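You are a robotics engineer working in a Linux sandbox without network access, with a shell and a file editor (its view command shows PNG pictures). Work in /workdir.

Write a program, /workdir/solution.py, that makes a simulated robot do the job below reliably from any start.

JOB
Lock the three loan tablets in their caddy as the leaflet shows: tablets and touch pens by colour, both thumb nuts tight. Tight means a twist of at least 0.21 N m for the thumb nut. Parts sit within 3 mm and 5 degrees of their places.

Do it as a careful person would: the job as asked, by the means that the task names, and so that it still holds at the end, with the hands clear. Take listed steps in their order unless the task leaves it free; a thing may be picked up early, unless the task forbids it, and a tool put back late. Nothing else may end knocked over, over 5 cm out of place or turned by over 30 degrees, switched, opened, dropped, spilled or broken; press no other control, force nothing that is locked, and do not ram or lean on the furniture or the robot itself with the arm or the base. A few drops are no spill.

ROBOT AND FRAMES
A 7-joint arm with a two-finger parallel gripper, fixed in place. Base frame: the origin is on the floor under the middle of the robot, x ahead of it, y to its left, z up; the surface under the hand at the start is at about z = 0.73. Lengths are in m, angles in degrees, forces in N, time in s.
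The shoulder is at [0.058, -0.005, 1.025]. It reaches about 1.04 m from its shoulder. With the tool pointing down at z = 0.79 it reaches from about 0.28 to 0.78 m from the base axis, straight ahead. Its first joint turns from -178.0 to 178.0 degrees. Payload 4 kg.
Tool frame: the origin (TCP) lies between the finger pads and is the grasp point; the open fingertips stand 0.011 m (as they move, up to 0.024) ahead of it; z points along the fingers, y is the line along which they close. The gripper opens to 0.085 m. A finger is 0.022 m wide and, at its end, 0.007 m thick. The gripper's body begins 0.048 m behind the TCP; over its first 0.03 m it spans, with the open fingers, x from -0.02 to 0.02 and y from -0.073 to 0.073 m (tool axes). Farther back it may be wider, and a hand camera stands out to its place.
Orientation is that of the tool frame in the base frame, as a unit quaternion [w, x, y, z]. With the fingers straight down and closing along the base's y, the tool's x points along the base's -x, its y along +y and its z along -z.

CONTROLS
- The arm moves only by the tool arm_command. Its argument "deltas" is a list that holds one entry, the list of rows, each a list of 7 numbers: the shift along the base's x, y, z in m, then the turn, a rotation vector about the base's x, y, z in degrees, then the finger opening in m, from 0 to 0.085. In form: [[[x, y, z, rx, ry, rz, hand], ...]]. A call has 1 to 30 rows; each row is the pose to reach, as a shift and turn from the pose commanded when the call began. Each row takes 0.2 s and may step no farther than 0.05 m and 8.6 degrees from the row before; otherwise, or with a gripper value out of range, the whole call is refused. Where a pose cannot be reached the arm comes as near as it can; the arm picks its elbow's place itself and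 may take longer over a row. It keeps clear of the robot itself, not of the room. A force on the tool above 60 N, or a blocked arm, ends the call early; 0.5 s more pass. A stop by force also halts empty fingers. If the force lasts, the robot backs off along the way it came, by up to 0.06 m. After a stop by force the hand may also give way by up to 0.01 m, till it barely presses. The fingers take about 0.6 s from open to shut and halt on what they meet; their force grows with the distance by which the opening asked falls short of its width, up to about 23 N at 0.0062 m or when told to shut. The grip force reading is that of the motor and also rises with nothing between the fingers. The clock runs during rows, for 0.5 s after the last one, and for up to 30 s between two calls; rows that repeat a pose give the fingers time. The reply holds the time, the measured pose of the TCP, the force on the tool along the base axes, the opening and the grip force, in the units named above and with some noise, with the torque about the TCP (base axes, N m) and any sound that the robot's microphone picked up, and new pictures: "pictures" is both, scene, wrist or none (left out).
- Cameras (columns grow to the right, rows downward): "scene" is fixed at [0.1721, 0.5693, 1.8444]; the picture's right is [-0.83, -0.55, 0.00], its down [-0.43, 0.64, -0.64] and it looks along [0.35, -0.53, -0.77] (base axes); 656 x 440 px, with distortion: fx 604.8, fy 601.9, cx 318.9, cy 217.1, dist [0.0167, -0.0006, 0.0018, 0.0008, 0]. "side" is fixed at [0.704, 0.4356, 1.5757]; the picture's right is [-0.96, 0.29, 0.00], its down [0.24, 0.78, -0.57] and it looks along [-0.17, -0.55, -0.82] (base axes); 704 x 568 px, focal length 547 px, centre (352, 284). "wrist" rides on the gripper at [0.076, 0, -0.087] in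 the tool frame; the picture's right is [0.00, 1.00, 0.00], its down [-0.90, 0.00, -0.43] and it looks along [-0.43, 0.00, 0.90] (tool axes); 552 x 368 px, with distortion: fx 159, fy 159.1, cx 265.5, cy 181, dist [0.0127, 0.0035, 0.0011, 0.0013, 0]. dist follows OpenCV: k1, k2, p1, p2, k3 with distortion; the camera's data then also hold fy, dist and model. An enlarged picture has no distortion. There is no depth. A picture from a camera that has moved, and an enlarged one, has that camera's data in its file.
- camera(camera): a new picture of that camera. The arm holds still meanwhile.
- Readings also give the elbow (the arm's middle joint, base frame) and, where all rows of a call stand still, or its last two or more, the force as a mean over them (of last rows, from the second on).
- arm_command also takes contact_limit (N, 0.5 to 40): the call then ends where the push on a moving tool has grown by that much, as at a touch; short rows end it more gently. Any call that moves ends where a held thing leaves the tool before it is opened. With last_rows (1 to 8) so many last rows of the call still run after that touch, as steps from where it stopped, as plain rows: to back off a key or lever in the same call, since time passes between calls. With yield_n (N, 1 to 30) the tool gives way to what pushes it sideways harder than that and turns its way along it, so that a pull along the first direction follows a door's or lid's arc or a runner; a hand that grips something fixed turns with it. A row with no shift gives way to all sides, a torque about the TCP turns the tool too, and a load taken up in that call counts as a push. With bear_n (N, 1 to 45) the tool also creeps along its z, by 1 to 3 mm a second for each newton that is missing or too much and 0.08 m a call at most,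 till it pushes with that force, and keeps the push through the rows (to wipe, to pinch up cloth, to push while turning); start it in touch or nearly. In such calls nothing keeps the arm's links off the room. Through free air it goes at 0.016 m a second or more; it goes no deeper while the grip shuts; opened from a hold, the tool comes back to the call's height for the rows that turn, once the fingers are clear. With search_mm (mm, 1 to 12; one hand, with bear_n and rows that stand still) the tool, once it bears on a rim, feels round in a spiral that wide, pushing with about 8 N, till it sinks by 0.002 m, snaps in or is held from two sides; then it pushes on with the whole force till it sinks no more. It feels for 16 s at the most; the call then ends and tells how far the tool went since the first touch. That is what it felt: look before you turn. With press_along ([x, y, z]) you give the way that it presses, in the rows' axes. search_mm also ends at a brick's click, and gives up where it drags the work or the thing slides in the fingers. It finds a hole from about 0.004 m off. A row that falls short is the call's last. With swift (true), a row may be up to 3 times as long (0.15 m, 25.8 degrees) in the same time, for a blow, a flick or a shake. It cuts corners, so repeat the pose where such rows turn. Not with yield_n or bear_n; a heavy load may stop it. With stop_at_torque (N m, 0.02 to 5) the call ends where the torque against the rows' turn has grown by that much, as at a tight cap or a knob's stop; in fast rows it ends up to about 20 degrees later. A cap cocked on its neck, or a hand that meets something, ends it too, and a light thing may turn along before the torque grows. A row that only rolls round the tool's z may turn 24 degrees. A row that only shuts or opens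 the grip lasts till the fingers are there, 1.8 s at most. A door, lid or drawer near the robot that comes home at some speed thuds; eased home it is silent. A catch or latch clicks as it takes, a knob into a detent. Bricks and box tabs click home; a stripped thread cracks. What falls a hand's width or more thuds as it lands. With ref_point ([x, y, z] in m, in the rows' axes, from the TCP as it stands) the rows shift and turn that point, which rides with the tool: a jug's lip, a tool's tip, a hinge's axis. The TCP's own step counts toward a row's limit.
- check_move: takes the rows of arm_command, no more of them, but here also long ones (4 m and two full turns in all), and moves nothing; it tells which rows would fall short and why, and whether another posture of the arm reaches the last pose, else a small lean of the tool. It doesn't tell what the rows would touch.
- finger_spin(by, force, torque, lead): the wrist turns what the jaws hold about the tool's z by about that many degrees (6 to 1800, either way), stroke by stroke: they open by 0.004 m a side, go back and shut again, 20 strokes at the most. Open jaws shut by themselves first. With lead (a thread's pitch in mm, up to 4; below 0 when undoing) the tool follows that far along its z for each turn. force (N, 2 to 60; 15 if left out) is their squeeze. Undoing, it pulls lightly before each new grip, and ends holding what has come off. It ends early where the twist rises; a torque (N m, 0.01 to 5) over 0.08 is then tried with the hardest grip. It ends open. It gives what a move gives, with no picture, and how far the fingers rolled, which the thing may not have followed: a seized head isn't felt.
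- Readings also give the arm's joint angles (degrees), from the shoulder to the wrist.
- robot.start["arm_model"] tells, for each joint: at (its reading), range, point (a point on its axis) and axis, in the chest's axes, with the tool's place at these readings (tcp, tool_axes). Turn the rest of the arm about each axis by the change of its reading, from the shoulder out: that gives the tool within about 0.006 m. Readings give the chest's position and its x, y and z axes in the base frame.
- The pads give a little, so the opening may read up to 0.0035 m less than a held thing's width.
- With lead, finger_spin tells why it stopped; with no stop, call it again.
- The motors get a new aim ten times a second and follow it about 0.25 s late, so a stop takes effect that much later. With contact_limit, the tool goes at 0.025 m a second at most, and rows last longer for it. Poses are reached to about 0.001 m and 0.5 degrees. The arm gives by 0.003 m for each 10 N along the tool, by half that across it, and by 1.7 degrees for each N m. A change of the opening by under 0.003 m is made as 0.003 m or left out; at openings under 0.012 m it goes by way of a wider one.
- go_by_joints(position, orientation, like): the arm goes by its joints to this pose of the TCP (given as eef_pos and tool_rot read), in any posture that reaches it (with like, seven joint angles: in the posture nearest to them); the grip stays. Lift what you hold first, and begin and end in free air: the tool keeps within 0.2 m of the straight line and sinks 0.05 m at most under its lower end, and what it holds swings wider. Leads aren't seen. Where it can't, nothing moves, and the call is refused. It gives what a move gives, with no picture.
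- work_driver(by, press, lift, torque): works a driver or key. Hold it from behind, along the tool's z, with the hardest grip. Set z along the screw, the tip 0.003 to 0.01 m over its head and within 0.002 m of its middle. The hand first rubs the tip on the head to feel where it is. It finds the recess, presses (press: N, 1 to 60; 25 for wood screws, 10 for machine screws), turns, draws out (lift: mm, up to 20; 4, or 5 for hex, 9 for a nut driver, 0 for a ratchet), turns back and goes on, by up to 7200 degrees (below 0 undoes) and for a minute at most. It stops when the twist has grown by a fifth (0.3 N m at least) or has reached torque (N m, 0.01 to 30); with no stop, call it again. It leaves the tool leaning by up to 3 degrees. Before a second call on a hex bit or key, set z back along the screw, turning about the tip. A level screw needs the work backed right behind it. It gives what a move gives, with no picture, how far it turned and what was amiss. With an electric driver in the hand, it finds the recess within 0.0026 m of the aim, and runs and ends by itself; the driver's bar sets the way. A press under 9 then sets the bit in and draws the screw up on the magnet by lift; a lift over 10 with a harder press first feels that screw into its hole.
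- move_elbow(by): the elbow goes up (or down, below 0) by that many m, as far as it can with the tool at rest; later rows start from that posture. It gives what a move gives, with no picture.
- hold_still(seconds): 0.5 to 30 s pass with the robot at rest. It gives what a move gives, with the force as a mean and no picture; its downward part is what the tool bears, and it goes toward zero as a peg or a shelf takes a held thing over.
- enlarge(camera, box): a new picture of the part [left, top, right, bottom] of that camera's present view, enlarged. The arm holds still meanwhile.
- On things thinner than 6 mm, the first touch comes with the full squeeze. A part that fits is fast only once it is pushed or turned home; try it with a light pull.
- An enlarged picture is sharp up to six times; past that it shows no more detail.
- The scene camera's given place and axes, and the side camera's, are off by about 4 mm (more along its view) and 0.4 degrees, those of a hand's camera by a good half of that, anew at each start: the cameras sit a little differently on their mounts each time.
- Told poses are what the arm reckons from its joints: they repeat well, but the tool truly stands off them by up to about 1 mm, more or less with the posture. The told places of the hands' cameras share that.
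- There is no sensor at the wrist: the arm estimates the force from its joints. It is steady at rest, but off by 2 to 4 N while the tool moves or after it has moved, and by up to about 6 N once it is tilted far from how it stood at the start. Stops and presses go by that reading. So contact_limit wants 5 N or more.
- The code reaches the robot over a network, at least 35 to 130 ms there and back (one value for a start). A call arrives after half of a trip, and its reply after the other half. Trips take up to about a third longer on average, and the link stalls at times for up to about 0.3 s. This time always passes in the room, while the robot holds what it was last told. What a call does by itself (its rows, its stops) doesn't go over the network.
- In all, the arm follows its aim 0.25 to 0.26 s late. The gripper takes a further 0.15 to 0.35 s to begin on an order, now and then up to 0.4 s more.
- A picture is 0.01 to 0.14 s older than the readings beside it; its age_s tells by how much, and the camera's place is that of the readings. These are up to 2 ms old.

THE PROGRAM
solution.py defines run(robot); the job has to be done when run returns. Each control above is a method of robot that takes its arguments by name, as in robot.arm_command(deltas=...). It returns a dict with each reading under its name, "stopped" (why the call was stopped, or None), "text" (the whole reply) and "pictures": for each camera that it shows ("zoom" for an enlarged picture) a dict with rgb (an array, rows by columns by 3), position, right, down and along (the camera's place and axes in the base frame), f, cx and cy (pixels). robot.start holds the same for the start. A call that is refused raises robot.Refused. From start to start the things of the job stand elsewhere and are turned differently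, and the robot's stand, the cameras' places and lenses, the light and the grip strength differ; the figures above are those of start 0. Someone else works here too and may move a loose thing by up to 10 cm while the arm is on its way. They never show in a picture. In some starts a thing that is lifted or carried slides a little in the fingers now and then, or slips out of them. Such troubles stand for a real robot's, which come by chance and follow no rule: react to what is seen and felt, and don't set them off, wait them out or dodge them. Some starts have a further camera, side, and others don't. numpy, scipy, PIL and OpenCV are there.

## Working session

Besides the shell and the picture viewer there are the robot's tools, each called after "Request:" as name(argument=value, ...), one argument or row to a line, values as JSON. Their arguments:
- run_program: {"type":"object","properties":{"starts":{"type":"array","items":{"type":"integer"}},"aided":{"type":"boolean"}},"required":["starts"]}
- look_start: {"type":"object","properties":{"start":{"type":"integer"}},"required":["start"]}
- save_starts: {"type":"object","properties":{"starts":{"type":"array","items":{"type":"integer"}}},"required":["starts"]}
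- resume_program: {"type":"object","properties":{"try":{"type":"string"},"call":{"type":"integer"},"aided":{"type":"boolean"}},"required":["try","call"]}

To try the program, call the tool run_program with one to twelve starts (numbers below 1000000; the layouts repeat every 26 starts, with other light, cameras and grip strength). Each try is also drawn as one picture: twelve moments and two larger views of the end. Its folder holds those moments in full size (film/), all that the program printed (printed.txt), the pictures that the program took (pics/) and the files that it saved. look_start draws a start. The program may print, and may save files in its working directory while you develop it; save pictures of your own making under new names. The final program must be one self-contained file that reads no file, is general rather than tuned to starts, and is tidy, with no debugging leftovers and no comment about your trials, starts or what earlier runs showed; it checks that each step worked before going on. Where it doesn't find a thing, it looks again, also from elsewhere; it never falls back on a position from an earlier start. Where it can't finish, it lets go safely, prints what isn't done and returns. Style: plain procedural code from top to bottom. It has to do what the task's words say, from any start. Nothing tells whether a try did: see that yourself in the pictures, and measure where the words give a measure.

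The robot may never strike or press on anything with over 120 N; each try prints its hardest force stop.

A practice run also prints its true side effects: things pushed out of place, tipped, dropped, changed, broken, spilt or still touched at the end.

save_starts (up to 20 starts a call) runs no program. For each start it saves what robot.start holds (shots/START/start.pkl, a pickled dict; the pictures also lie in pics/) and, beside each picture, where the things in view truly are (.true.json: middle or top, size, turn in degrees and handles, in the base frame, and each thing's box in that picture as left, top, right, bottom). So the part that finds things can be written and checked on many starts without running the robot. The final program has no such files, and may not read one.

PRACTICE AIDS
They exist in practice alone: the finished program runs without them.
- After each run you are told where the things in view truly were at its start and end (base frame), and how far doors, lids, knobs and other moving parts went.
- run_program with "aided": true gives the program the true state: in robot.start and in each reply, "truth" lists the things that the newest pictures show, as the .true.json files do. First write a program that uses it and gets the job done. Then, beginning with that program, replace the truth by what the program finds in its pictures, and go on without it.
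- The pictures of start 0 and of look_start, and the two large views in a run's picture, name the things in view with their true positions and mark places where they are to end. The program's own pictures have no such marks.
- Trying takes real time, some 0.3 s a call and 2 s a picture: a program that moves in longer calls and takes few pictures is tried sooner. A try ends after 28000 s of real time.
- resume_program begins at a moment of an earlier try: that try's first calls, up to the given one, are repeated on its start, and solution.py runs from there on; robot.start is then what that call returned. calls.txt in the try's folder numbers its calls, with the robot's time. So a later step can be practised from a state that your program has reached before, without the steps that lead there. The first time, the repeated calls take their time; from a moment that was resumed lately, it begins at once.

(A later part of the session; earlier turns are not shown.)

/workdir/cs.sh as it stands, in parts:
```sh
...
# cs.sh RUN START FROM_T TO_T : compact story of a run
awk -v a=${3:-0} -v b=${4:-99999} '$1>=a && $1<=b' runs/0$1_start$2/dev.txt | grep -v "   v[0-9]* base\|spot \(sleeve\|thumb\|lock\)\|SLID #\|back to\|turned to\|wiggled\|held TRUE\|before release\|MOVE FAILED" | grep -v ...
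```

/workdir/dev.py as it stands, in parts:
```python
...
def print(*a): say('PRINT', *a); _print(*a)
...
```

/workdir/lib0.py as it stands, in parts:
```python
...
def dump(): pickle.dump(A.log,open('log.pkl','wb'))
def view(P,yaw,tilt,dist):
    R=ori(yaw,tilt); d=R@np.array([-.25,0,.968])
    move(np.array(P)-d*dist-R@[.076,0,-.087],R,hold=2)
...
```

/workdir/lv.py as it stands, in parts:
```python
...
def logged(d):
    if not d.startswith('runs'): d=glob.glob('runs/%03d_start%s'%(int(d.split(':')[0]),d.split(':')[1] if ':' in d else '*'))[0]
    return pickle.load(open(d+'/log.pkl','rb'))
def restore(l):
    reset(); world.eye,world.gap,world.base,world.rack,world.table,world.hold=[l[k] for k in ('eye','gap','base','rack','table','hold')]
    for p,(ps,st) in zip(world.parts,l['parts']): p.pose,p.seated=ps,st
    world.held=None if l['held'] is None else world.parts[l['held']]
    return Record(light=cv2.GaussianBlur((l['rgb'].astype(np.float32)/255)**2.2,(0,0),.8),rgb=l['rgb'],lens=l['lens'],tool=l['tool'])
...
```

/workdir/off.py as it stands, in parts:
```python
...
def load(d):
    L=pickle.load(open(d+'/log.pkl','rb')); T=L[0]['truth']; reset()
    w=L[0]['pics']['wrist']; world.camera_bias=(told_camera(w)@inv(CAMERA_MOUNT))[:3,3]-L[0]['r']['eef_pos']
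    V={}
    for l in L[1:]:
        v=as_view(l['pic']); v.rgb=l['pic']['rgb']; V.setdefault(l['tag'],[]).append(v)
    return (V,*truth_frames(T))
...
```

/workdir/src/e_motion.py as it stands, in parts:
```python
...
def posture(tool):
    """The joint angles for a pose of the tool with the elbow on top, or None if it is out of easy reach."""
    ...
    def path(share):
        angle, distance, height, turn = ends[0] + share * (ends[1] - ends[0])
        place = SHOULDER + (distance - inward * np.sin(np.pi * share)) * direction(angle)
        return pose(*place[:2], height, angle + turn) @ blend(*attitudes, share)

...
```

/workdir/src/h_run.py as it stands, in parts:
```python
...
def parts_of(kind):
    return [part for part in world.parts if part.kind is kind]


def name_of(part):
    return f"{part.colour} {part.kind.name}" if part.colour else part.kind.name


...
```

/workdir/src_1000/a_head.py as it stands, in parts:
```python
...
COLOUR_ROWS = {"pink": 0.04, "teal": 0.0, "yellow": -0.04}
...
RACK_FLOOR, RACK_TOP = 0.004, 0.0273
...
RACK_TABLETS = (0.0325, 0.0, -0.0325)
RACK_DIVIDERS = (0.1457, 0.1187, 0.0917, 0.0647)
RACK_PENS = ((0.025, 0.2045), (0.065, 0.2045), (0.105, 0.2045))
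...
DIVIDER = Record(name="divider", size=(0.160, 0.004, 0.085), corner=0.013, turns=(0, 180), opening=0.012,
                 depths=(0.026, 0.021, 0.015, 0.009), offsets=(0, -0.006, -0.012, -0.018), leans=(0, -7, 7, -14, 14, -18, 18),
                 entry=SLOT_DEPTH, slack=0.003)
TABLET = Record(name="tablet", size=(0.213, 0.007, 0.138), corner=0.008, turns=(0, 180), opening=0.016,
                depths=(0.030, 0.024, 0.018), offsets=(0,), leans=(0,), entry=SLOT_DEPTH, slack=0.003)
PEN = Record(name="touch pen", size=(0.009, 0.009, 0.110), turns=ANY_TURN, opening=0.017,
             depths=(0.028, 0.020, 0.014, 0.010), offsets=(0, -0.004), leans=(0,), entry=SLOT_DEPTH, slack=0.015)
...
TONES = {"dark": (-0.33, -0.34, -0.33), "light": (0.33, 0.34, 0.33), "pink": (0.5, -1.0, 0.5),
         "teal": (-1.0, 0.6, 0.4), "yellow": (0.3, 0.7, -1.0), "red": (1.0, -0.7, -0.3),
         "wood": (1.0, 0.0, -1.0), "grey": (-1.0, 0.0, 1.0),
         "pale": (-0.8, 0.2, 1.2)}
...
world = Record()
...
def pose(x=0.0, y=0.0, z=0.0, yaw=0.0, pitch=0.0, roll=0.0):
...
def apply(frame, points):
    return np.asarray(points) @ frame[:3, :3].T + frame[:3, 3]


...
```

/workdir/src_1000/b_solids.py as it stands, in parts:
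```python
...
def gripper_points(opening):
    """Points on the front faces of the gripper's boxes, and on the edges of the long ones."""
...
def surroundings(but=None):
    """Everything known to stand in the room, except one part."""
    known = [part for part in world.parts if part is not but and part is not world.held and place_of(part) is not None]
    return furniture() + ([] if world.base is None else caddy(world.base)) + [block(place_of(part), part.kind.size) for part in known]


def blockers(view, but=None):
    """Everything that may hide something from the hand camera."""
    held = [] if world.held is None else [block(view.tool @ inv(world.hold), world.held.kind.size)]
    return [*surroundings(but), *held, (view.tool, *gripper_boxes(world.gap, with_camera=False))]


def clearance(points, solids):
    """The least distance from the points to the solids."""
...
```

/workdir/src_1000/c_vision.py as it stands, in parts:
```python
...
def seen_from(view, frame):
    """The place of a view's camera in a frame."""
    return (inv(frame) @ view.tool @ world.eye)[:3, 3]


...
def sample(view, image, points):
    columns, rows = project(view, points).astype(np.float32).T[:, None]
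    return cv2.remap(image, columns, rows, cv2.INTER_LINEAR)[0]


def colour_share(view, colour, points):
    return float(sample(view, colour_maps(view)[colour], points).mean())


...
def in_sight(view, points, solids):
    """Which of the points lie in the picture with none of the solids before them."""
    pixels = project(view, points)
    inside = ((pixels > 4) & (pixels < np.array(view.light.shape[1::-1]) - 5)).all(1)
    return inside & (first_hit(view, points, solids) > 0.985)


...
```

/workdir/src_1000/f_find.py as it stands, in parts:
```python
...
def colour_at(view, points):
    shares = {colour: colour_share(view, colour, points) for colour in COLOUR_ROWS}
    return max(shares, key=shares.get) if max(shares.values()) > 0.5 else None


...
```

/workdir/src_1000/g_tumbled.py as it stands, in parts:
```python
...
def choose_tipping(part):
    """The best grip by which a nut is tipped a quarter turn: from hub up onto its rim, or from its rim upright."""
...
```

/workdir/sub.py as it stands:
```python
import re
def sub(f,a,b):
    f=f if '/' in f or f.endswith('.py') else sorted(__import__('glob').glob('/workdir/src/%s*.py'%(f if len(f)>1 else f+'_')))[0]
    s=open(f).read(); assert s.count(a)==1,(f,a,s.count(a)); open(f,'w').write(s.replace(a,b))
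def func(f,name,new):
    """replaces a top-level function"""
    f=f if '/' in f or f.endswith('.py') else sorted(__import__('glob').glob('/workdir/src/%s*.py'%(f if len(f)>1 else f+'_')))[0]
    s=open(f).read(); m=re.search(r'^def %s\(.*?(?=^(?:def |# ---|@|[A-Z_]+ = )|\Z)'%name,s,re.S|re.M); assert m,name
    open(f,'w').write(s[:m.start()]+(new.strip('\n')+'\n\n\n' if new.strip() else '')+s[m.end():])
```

View /workdir/pics/t.png

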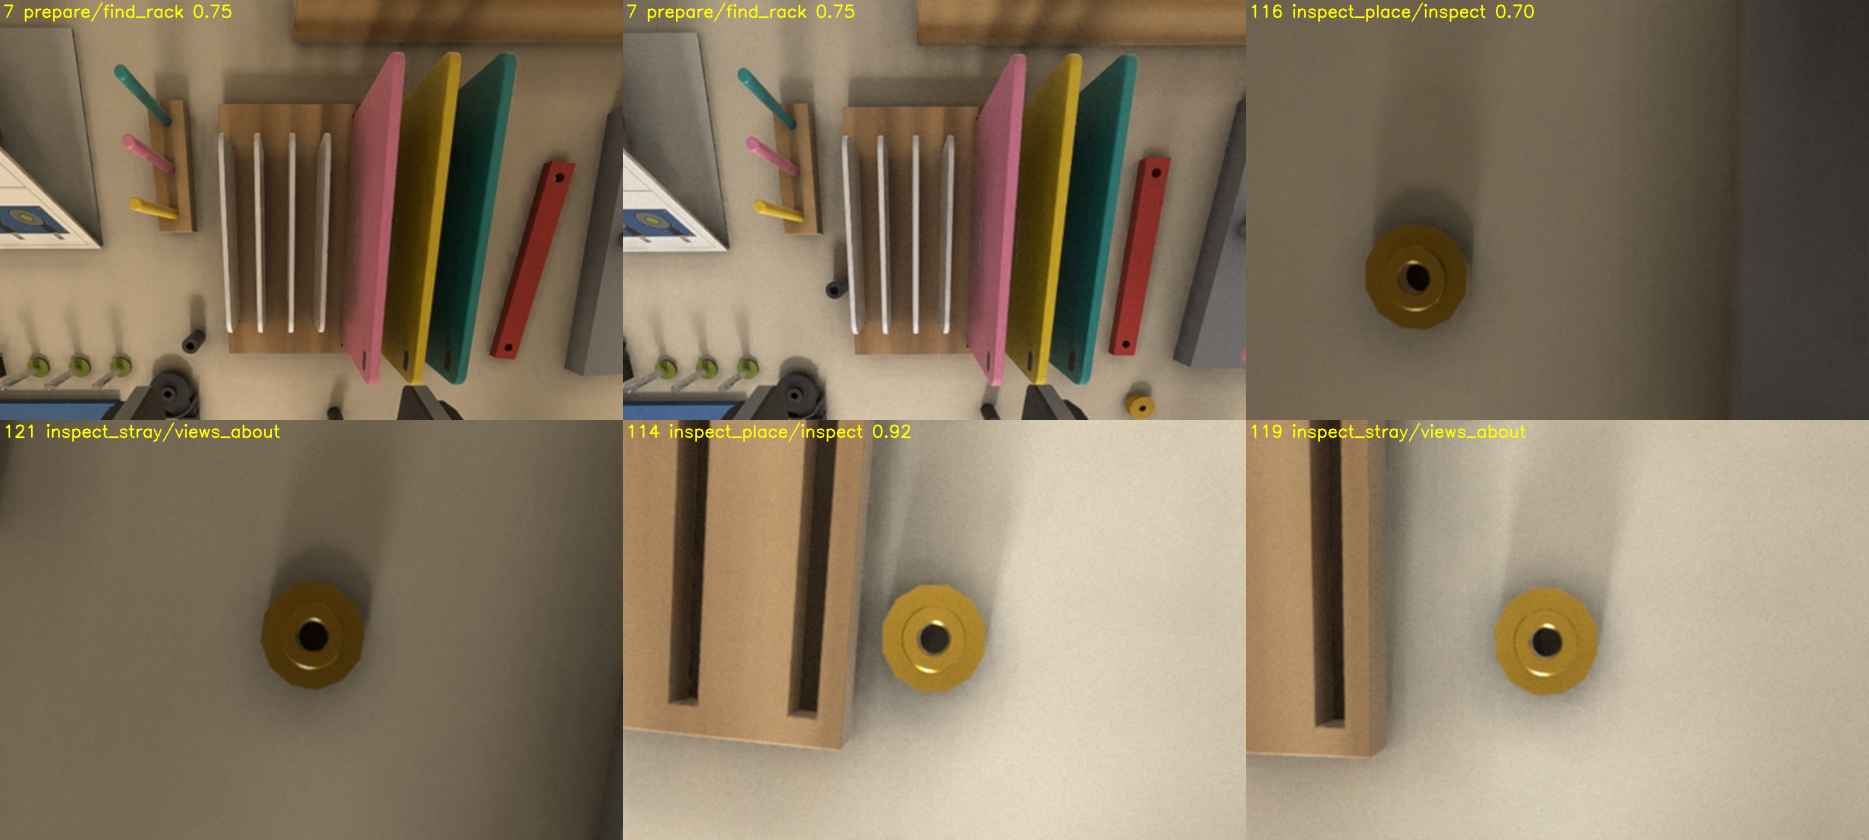

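```bash
cd /workdir && export OMP_NUM_THREADS=1 OPENBLAS_NUM_THREADS=1; cat > track2.py <<'E'
from lv import *
import os
R=[];RV=[]
for d in sorted(glob.glob('runs/0*_start*')):
    if int(d[5:8])<33 or not os.path.exists(d+'/log.pkl'): continue
    L=pickle.load(open(d+'/log.pkl','rb'))
    for n,l in enumerate(L[:-1]):
        if l['tag']=='prepare/find_rack' and L[n+1].get('rack') is not None:
            v=restore(l); world.rack=L[n+1]['rack']; RV.append((d,l,world.rack))
pickle.dump(RV,open('/tmp/rv.pkl','wb'))
E
python3 track2.py; cat > track3.py <<'E'
from lv import *
RV=pickle.load(open('/tmp/rv.pkl','rb')); R={}
for d,l,rack in RV:
    v=restore(l); world.rack=rack
    for kind,place in [(TABLET, (0, row)) for row in RACK_TABLETS] + [(PEN, place) for place in RACK_PENS]:
        frame=rack@pose(*place,RACK_FLOOR); length,width,height=kind.size
        top=apply(frame,[(x*length,0,height-.002) for x in (-.2,0,.2)])
        c=colour_at(v,top)
        tone=lambda P,c: np.log(sample(v,v.light,P)+.01).mean(0)@TONES[c]
        tones={k:tone(top,k) for k in COLOUR_ROWS}
        c2=max(tones,key=tones.get)
        if c!=c2: print(d,kind.name,c,tones)
        R.setdefault((kind.name,c2,'top'),[]).append((tones[c2],sorted(tones.values())[1],colour_share(v,c2,top)))
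        if kind is TABLET:
            face=apply(frame,[(x,width/2,height-.02) for x in (-.04,0,.04)])
            R.setdefault((kind.name,c2,'face'),[]).append((tone(face,c2)/tones[c2],colour_share(v,c2,face)))
for k,a in R.items(): print(k,len(a),np.percentile(a,[0,5,50,100],axis=0).T.tolist().__repr__()[:0],*np.percentile(a,[0,5,50,100],axis=0).T)
E
python3 track3.py
```

```text
('tablet', 'pink', 'top') 65  [0.71 0.74 0.79 0.84] [-0.19 -0.15  0.    0.21] [1. 1. 1. 1.]
('tablet', 'pink', 'face') 65  [0.78 0.79 0.86 0.95] [0.38 0.94 1.   1.  ]
('tablet', 'yellow', 'top') 65  [2.39 2.46 2.66 3.  ] [-1.22 -1.19 -1.04 -0.95] [1. 1. 1. 1.]
('tablet', 'yellow', 'face') 65  [0.41 0.49 0.62 0.92] [1. 1. 1. 1.]
('tablet', 'teal', 'top') 65  [1.32 1.35 1.61 1.95] [-0.58 -0.54 -0.38 -0.12] [1. 1. 1. 1.]
('tablet', 'teal', 'face') 65  [0.25 0.31 0.48 0.88] [1. 1. 1. 1.]
('touch pen', 'yellow', 'top') 65  [2.21 2.32 2.64 2.98] [-1.2  -1.19 -1.06 -0.85] [0.74 0.99 1.   1.  ]
('touch pen', 'pink', 'top') 65  [0.61 0.7  0.76 0.83] [-0.19 -0.15 -0.01  0.21] [0.89 1.   1.   1.  ]
('touch pen', 'teal', 'top') 65  [1.14 1.21 1.4  1.74] [-0.55 -0.47 -0.32 -0.12] [1. 1. 1. 1.]
```

```bash
cd /workdir && export OMP_NUM_THREADS=1 OPENBLAS_NUM_THREADS=1; python3 - <<'E'
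import json,glob
for s in range(26):
    T=json.load(open(glob.glob('shots/%d/pics/*scene*.true.json'%s)[0]))
    T=T if isinstance(T,list) else T.get('things',T)
    print([t['yaw'] for t in T if t['name']=='loan tablet'],end=' ')
E
sed -i 's/+\.01)\.mean/+.002).mean/' track3.py; python3 track3.py | grep face; python3 - <<'E'
from lv import *
for run,ns in (('55:4',[39,43,47]),('55:24',[60,70,80]),('55:6',[54,58]),('55:3',[29,33])):
  L=logged(run)
  for n in ns:
    v=restore(L[n]); out=[]
    for p in parts_of(TABLET):
        fr=p.pose; length,width,height=TABLET.size; cam=seen_from(v,fr)
        tone=lambda P: np.log(sample(v,v.light,P)+.002).mean(0)@TONES[p.colour]
        face=apply(fr,[(x,np.sign(cam[1])*width/2,height-.02) for x in (-.04,0,.04)]); top=apply(fr,[(x*length,0,height-.002) for x in (-.2,0,.2)])
        if in_sight(v,face,blockers(v,p)).all() and abs(cam[1])>.03: out.append((p.colour,round(cam[1],2),round(tone(face)/tone(top),2)))
    print(run,n,[(a,float(b),float(c)) for a,b,c in out])
E
```

```text
[-90.0, -90.0, -90.0] [-90.0, -90.0, -90.0] [-90.0, -90.0, -90.0] [-90.0, -90.0, -90.0] [-90.0, -90.0, -90.0] [-90.0, -90.0, -90.0] [-90.0, -90.0, -90.0] [-45.0, -45.0, -45.0] [-90.0, -90.0, -90.0] [-90.0, -90.0, -90.0] [-45.0, -45.0, -45.0] [-90.0, -90.0, -90.0] [-90.0, -90.0, -90.0] [-90.0, -90.0, -90.0] [-90.0, -90.0, -90.0] [-90.0, -90.0, -90.0] [-90.0, -90.0, -90.0] [-90.0, -90.0, -90.0] [-135.0, -135.0, -135.0] [-90.0, -90.0, -90.0] [-90.0, -90.0, -90.0] [-90.0, -90.0, -90.0] [-90.0, -90.0, -90.0] [-90.0, -90.0, -90.0] [-90.0, -90.0, -90.0] [-90.0, -90.0, -90.0] ('tablet', 'pink', 'face') 65  [0.79 0.8  0.88 0.97] [0.38 0.94 1.   1.  ]
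('tablet', 'yellow', 'face') 65  [0.72 0.76 0.96 1.24] [1. 1. 1. 1.]
('tablet', 'teal', 'face') 65  [0.58 0.62 0.84 1.19] [1. 1. 1. 1.]
55:4 39 [('pink', -0.11, -1.25), ('teal', -0.05, -0.24), ('yellow', -0.08, 0.0)]
55:4 43 []
55:4 47 []
55:24 60 [('pink', -0.13, -1.25), ('teal', -0.07, -0.28), ('yellow', -0.1, -0.09)]
55:24 70 [('pink', -0.03, -0.39)]
55:24 80 [('pink', -0.13, -1.49), ('teal', -0.07, -0.28), ('yellow', -0.1, -0.1)]
55:6 54 [('pink', -0.11, -1.25), ('teal', -0.04, -0.24), ('yellow', -0.08, -0.22)]
55:6 58 []
55:3 29 []
55:3 33 []
```

```bash
cd /workdir && python3 - <<'E'
from sub import *
func('f_find','stock_rack','''
def stock_rack(view):
    """Tells the dividers, tablets and pens in the rack apart; false if some are not there."""
    for part, row in zip(parts_of(DIVIDER), RACK_DIVIDERS):
        part.pose = world.rack @ pose(0, row, RACK_FLOOR)
    for kind, place in [(TABLET, (0, row)) for row in RACK_TABLETS] + [(PEN, place) for place in RACK_PENS]:
        frame = world.rack @ pose(*place, RACK_FLOOR)
        length, width, height = kind.size
        top, face = (np.log(sample(view, view.light, apply(frame, [(x * length, y, height - down) for x in (-0.2, 0, 0.2)])) + 0.002).mean(0)
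                     for y, down in ((0, 0.002), (width / 2, 0.02)))
        part = max(parts_of(kind), key=lambda part: top @ TONES[part.colour])
        if top @ TONES[part.colour] > 0.4:
            screen = kind is TABLET and face @ TONES[part.colour] < 0.25 * top @ TONES[part.colour]
            part.pose = frame @ pose(yaw=180 * screen)      # the screen is on a tablet's -y side
    return all(part.pose is not None for part in parts_of(TABLET) + parts_of(PEN))
''')
func('f_find','colour_at','')
func('c_','colour_share','')
E
grep -n "colour_share\|colour_at" src/*.py dev.py; grep "MOVE FAILED" runs/056_start75/dev.txt runs/056_start92/dev.txt | grep -v "left the tool" | sed 's/np.float64//g; s/(stopped.*) off/off/; s/\.[0-9]\{6,\}//g' | cut -c1-260 | sed -n '1,3p;8,10p'; grep -n "does not go in" -B22 runs/056_start92/dev.txt | cut -c1-170
```

```text
runs/056_start75/dev.txt:1637.0    MOVE FAILED the arm was stopped on its way off [0.9 0.  4.7] [ 0.6 -0.4  0.3] q [28.3, 70.8, 4.7, 68.4, 25.0, 91.4, -155.8] wanted [(26), (71), 0.0, (67), (28), (93), (-158)] F [2.8, 1.6, 0.9] at [470.9  39.4 752.6]
runs/056_start75/dev.txt:1686.0    MOVE FAILED the arm was stopped on its way off [0.2 0.8 5. ] [ 0.4 -0.3  0.1] q [28.8, 70.9, 5.7, 68.4, 24.1, 91.2, -155.4] wanted [(26), (71), 0.0, (67), (28), (93), (-158)] F [2.0, 2.0, 0.9] at [470.7  39.3 752.6]
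runs/056_start75/dev.txt:1734.8    MOVE FAILED the arm was stopped on its way off [0.  0.  5.8] [0.1 0.  0.2] q [28.0, 71.0, 3.9, 68.3, 25.5, 92.1, -156.3] wanted [(26), (71), 0.0, (67), (28), (93), (-158)] F [1.2, 2.4, 1.9] at [470.3  39.4 752.6]
runs/056_start92/dev.txt:1093.6    MOVE FAILED the arm fell short of its pose off [-0.4  0.4 -7.5] [0.3 0.6 0. ] q [-29.6, 55.8, -4.1, 36.9, 3.6, 87.9, 32.2] wanted [(-28), (54), 0.0, (37), (0), (87), (33)] F [-0.4, 0.0, -1.4] at [ 639.8 -313.6  946.3]
runs/056_start92/dev.txt:1669.6    MOVE FAILED the arm was stopped on its way off [ 8.3 -4.2 25.3] [-0.3 -2.  -0. ] q [-33.2, 69.9, -14.9, 69.2, -32.9, 87.9, 144.1] wanted [(-25), (71), 0.0, (69), (-43), (92), (151)] F [0.1, 0.5, -2.4] at [524.8  12.3 784.8]
runs/056_start92/dev.txt:1710.0    MOVE FAILED the arm was stopped on its way off [-0.2 -0.  25.7] [-0.2 -0.  -0.2] q [-26.1, 68.3, -0.5, 71.1, -43.1, 93.4, 150.1] wanted [(-25), (71), 0.0, (69), (-43), (92), (151)] F [1.3, 0.1, -1.8] at [524.7  12.2 784.8]
243- 996.7   grip (0, 0.0115, 0, 0) 0 0 ease 4.0
244-1002.4    v91 thumb nut [ 0.1 -0.3  0.   0. ] 1.00 TRUE [-0.3  0.3 -0. ] tilt 0
245-1008.4   taken gap 0.0293 hold [ 0.1  0.  -0.5] F 32.7 call 393
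246-1015.5       SLID #395 thumb nut ['lift', 'move', 'move'] z 946 TRUE [-0.9 -0.2 -3. ] tilt 1 [-0.5, 1.4, -1.1] 0.0293
247-1021.6    v92 base [ 0.2 -0.4  0.  -0.1] 0.93
248-1021.6    held TRUE [-0.2  0.4 -2.6] tilt 1 q [-29.8, 56.0, -4.8, 35.8, 3.8, 88.7, 32.2]
249-1026.4    lowered, left 0.3 [-0.7  0.1] F [1.3, 1.3, -0.7] call 400
250-1033.1    wiggled, left 2.9 True [-0.1, 2.9, 4.5]
251-1034.4    lowered, left 3.2 [-0.  -0.3] F [-0.3, 3.1, 5.6] call 402
252-1041.0    wiggled, left 3.1 True [-0.9, 3.8, 7.8]
253-1042.2    lowered, left 3.1 [-0.  -0.3] F [-2.5, 4.6, 8.9] call 404
254-1049.3    lowered, left 0.8 [ 0.3 -0.1] F [-1.0, 1.3, 2.6] call 407
255-1055.9    wiggled, left 2.2 True [-6.7, 3.5, 6.4]
256-1057.3    lowered, left 2.9 [-1.8 -0.3] F [-6.5, 3.5, 8.9] call 409
257-1063.9    wiggled, left 2.7 True [-5.6, 2.5, 9.2]
258-1065.1    lowered, left 2.7 [-0.6 -0.6] F [-6.0, 2.6, 10.6] call 411
259-1072.2    lowered, left 0.3 [0.6 0. ] F [0.2, 0.9, 3.3] call 414
260-1078.8    wiggled, left 6.0 True [-1.7, 1.4, 9.5]
261-1080.2    lowered, left 6.3 [ 0.5 -0.1] F [-0.9, 1.7, 12.8] call 416
262-1086.8    wiggled, left 5.7 True [-1.9, 3.2, 15.3]
263-1088.2       SLID #418 thumb nut ['insert_peg', 'work_down', 'lower'] z 925 TRUE [-0.7 -0.2 -0.8] tilt 7 [-2.2, 2.4, 18.1] 0.0288
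264-1088.2    lowered, left 4.8 [ 0.3 -0.5] F [-2.2, 2.4, 18.1] call 418
265:1088.2 PRINT thumb nut: it does not go in
```

View /workdir/runs/056_start92/film.png

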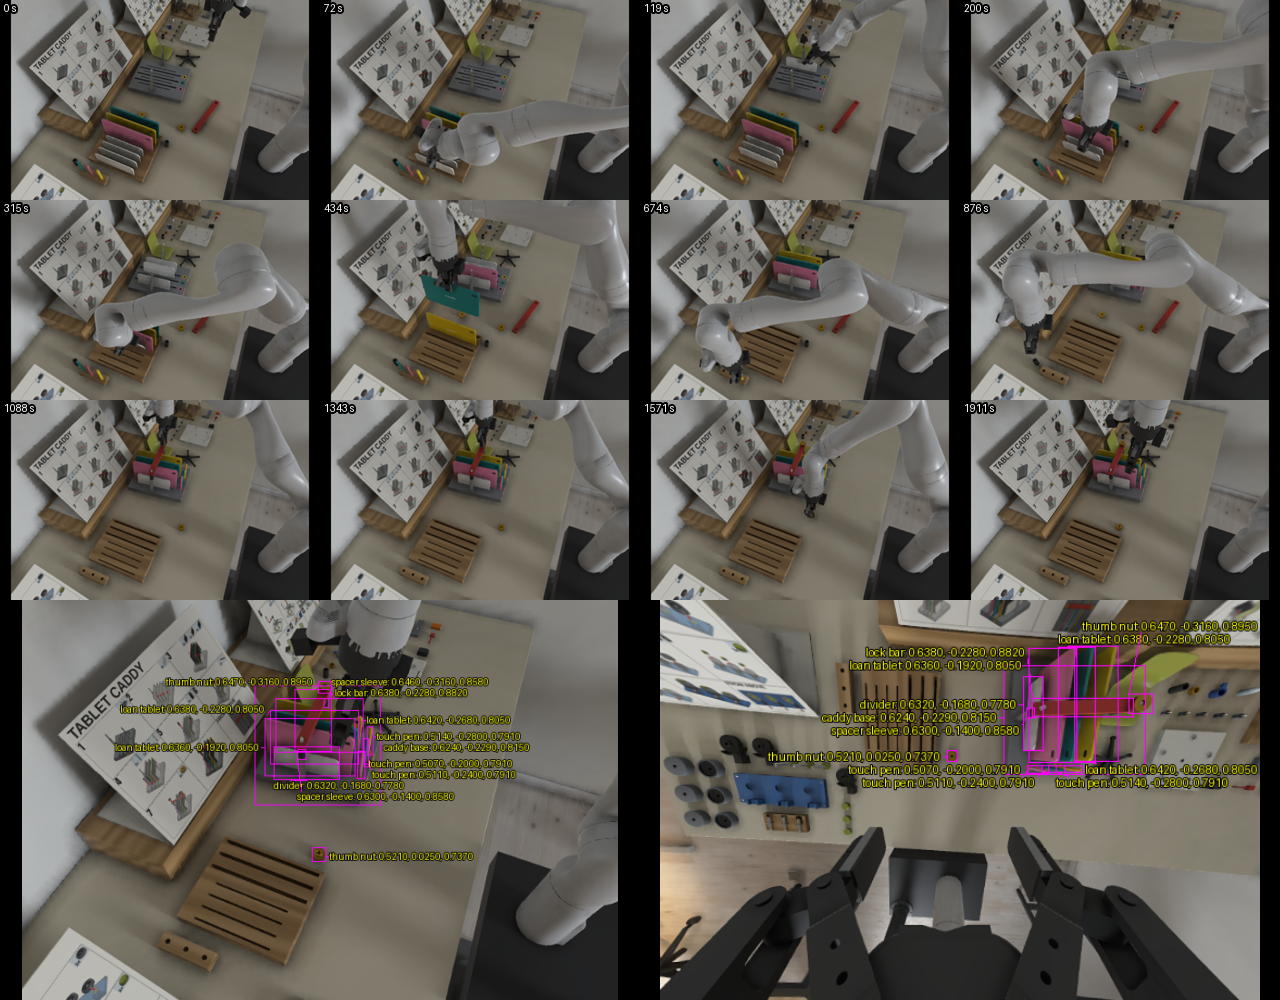

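```bash
cd /workdir && export OMP_NUM_THREADS=1 OPENBLAS_NUM_THREADS=1; cat > ttip.py <<'E'
from lv import *
for run,n in (('56:75',125),('56:92',123),('52:9',-1)):
    L=logged(run)
    if n<0: n=[k for k,l in enumerate(L) if 'views_about' in l['tag']][4]
    v=restore(L[n]); part=world.parts[14]; part.seated=False
    if run=='52:9':
        n=[k for k,l in enumerate(L) if 'views_about' in l['tag']][0]; T=[t for t in L[n]['truth'] if t['name']=='thumb nut' and t['tilt']>170][0]; part.pose=pose(*T['centre'][:2],.744,roll=180)
    g=choose_tipping(part)
    if g is None: print(run,None); continue
    tool=part.pose@g.taking
    print(run,g.choice,g.ease,'tool',(inv(world.rack)@tool)[:3].round(3).tolist(),np.round(posture(tool)))
    P=apply(tool,gripper_points(.04))
    for name,s in zip(['rack','holder','shelf','l1','l2','base','p','p','p','p']+[name_of(p) for p in world.parts if p is not part],surroundings(part)):
        c=clearance(P,[s]); w=clearance(apply(tool,[(0,0,-z) for z in np.linspace(.14,.31,18)]),[s])
        if c<.03 or w<.07: print('   ',name,'%.1f'%(c*1000),'wrist axis %.0f'%(w*1000), gripper_points(.04)[np.argmin([clearance(p[None],[s]) for p in P])])
    print('   lowest',P[:,2].min()-world.table,gripper_points(.04)[P[:,2].argmin()])
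E
python3 ttip.py; grep -n "grip\|MOVE FAILED" runs/052_start9/dev.txt | cut -c1-200; python3 -c "
import pickle;s=pickle.load(open('shots/0/start.pkl','rb'));print(s['arm_model'])"
```

```text
56:75 (58, 0.02, 0, 0) 3.127425494138408 tool [[-0.264, -0.867, -0.423, -0.134], [-0.459, 0.498, -0.735, -0.126], [0.848, 0.0, -0.53, 0.022]] [  26.   72.    0.   68.   28.   93. -159.]
    rack 5.3 wrist axis 69 [-0.04  0.03 -0.08]
   lowest 0.002201583101390514 [-0.01  0.03  0.02]
56:92 (65, 0.02, 0, 0) 3.1921573234343996 tool [[-0.109, 0.966, -0.234, -0.081], [0.408, 0.258, 0.876, -0.104], [0.906, 0.0, -0.423, 0.021]] [-26.  75.   0.  68. -43.  91. 153.]
    rack 24.5 wrist axis 184 [0.01 0.03 0.02]
    base 15.9 wrist axis 57 [-0.04 -0.04 -0.13]
    p 152.2 wrist axis 66 [-0.04  0.04 -0.19]
    p 5.9 wrist axis 51 [-0.04  0.04 -0.18]
    p 9.5 wrist axis 55 [-0.04  0.04 -0.18]
    divider 113.1 wrist axis 67 [-0.04 -0.04 -0.19]
    divider 6.1 wrist axis 16 [-0.04  0.04 -0.19]
    divider 74.1 wrist axis 50 [-0.04 -0.04 -0.19]
    divider 37.1 wrist axis 33 [-0.04 -0.04 -0.19]
    pink tablet 9.9 wrist axis 0 [-0.04 -0.04 -0.19]
    teal tablet 49.9 wrist axis 0 [-0.04 -0.04 -0.19]
    yellow tablet 89.9 wrist axis 11 [-0.04 -0.04 -0.19]
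    pink touch pen 25.3 wrist axis 70 [-0.04 -0.04 -0.19]
    sleeve 153.1 wrist axis 59 [-0.04  0.04 -0.19]
    sleeve 7.8 wrist axis 49 [ 0.04  0.04 -0.19]
    lock bar 10.5 wrist axis 29 [ 0.04  0.04 -0.19]
    thumb nut 167.6 wrist axis 51 [-0.04  0.04 -0.19]
   lowest 0.0021932791573803234 [-0.01  0.03  0.02]
52:9 None
13: 353.4   grip (50, 0.02, 0, 0) 0 None ease 3.1
19: 416.6   grip (50, 0.02, 0, 0) 0 None ease 3.1
{'at': [-16.7, 27.26, 28.8, 76.58, -12.99, 79.32, -134.84], 'range': [[-175.0, 175.0], [-126.0, 126.0], [-175.0, 175.0], [2.0, 145.0], [-175.0, 175.0], [-117.0, 117.0], [-175.0, 175.0]], 'point': [[0.06, 0.0, -0.1284], [0.0585, -0.0051, 0.0], [0.1489, -0.0389, 0.187], [0.2455, -0.0621, 0.3726], [0.3941, -0.2028, 0.3328], [0.4676, -0.2765, 0.3133], [0.4679, -0.2765, 0.1458]], 'axis': [[0.0, 0.0, 1.0], [0.2873, 0.9578, 0.0], [-0.4388, 0.1316, -0.8889], [0.6619, 0.7163, -0.2207], [-0.6929, 0.6971, 0.1842], [0.7092, 0.705, 0.0003], [-0.0009, 0.0006, 1.0]], 'slides': [False, False, False, False, False, False, False], 'tcp': [0.468, -0.2766, 0.0038], 'tool_axes': [[-1.0, 0.0003, -0.0009], [0.0003, 1.0, -0.0006], [0.0009, -0.0006, -1.0]]}
```

```bash
cd /workdir && ls && wc -l src/*.py
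```

```text
__pycache__
build.sh
col.py
cs.sh
dev.py
e1.py
e2.py
e3.py
ed1.py
ev.sh
geo1.py
geo2.py
geo3.py
geo4.py
lay.py
lg.sh
lib0.py
lv.py
mk.sh
mkds.py
off.py
p.py
pics
res.sh
rs.py
runs
shots
solution.py
src
src_024
src_0705
src_0830
src_0900
src_1000
start0
stn.py
stn2.py
stn_boxes.txt
stop1.py
stop2.py
sub.py
t1.py
t10.py
t11.py
t13.py
t2.py
t24.py
t3.py
t4.py
t5.py
t6.py
t7.py
t8.py
t9.py
tb.py
tbar.py
te.py
tend.py
tgeo.py
tile.py
tl.py
tnut.py
tpl.py
tpl2.py
tpl3.py
tpl4.py
tplan.py
track.py
track2.py
track3.py
tri.py
ts.py
tseat.py
tseat2.py
tstray.py
ttip.py
x.py
x005.npy
x009.npy
x2.py
x_edges.py
x_resume.py
x_scoop.py
xdrop.py
xfall.py
  149 src/a_head.py
   92 src/b_solids.py
  226 src/c_vision.py
   87 src/d_models.py
  165 src/e_motion.py
  249 src/f_find.py
  209 src/f_stray.py
  339 src/g_steps.py
  157 src/g_tumbled.py
  161 src/h_run.py
 1834 total
```

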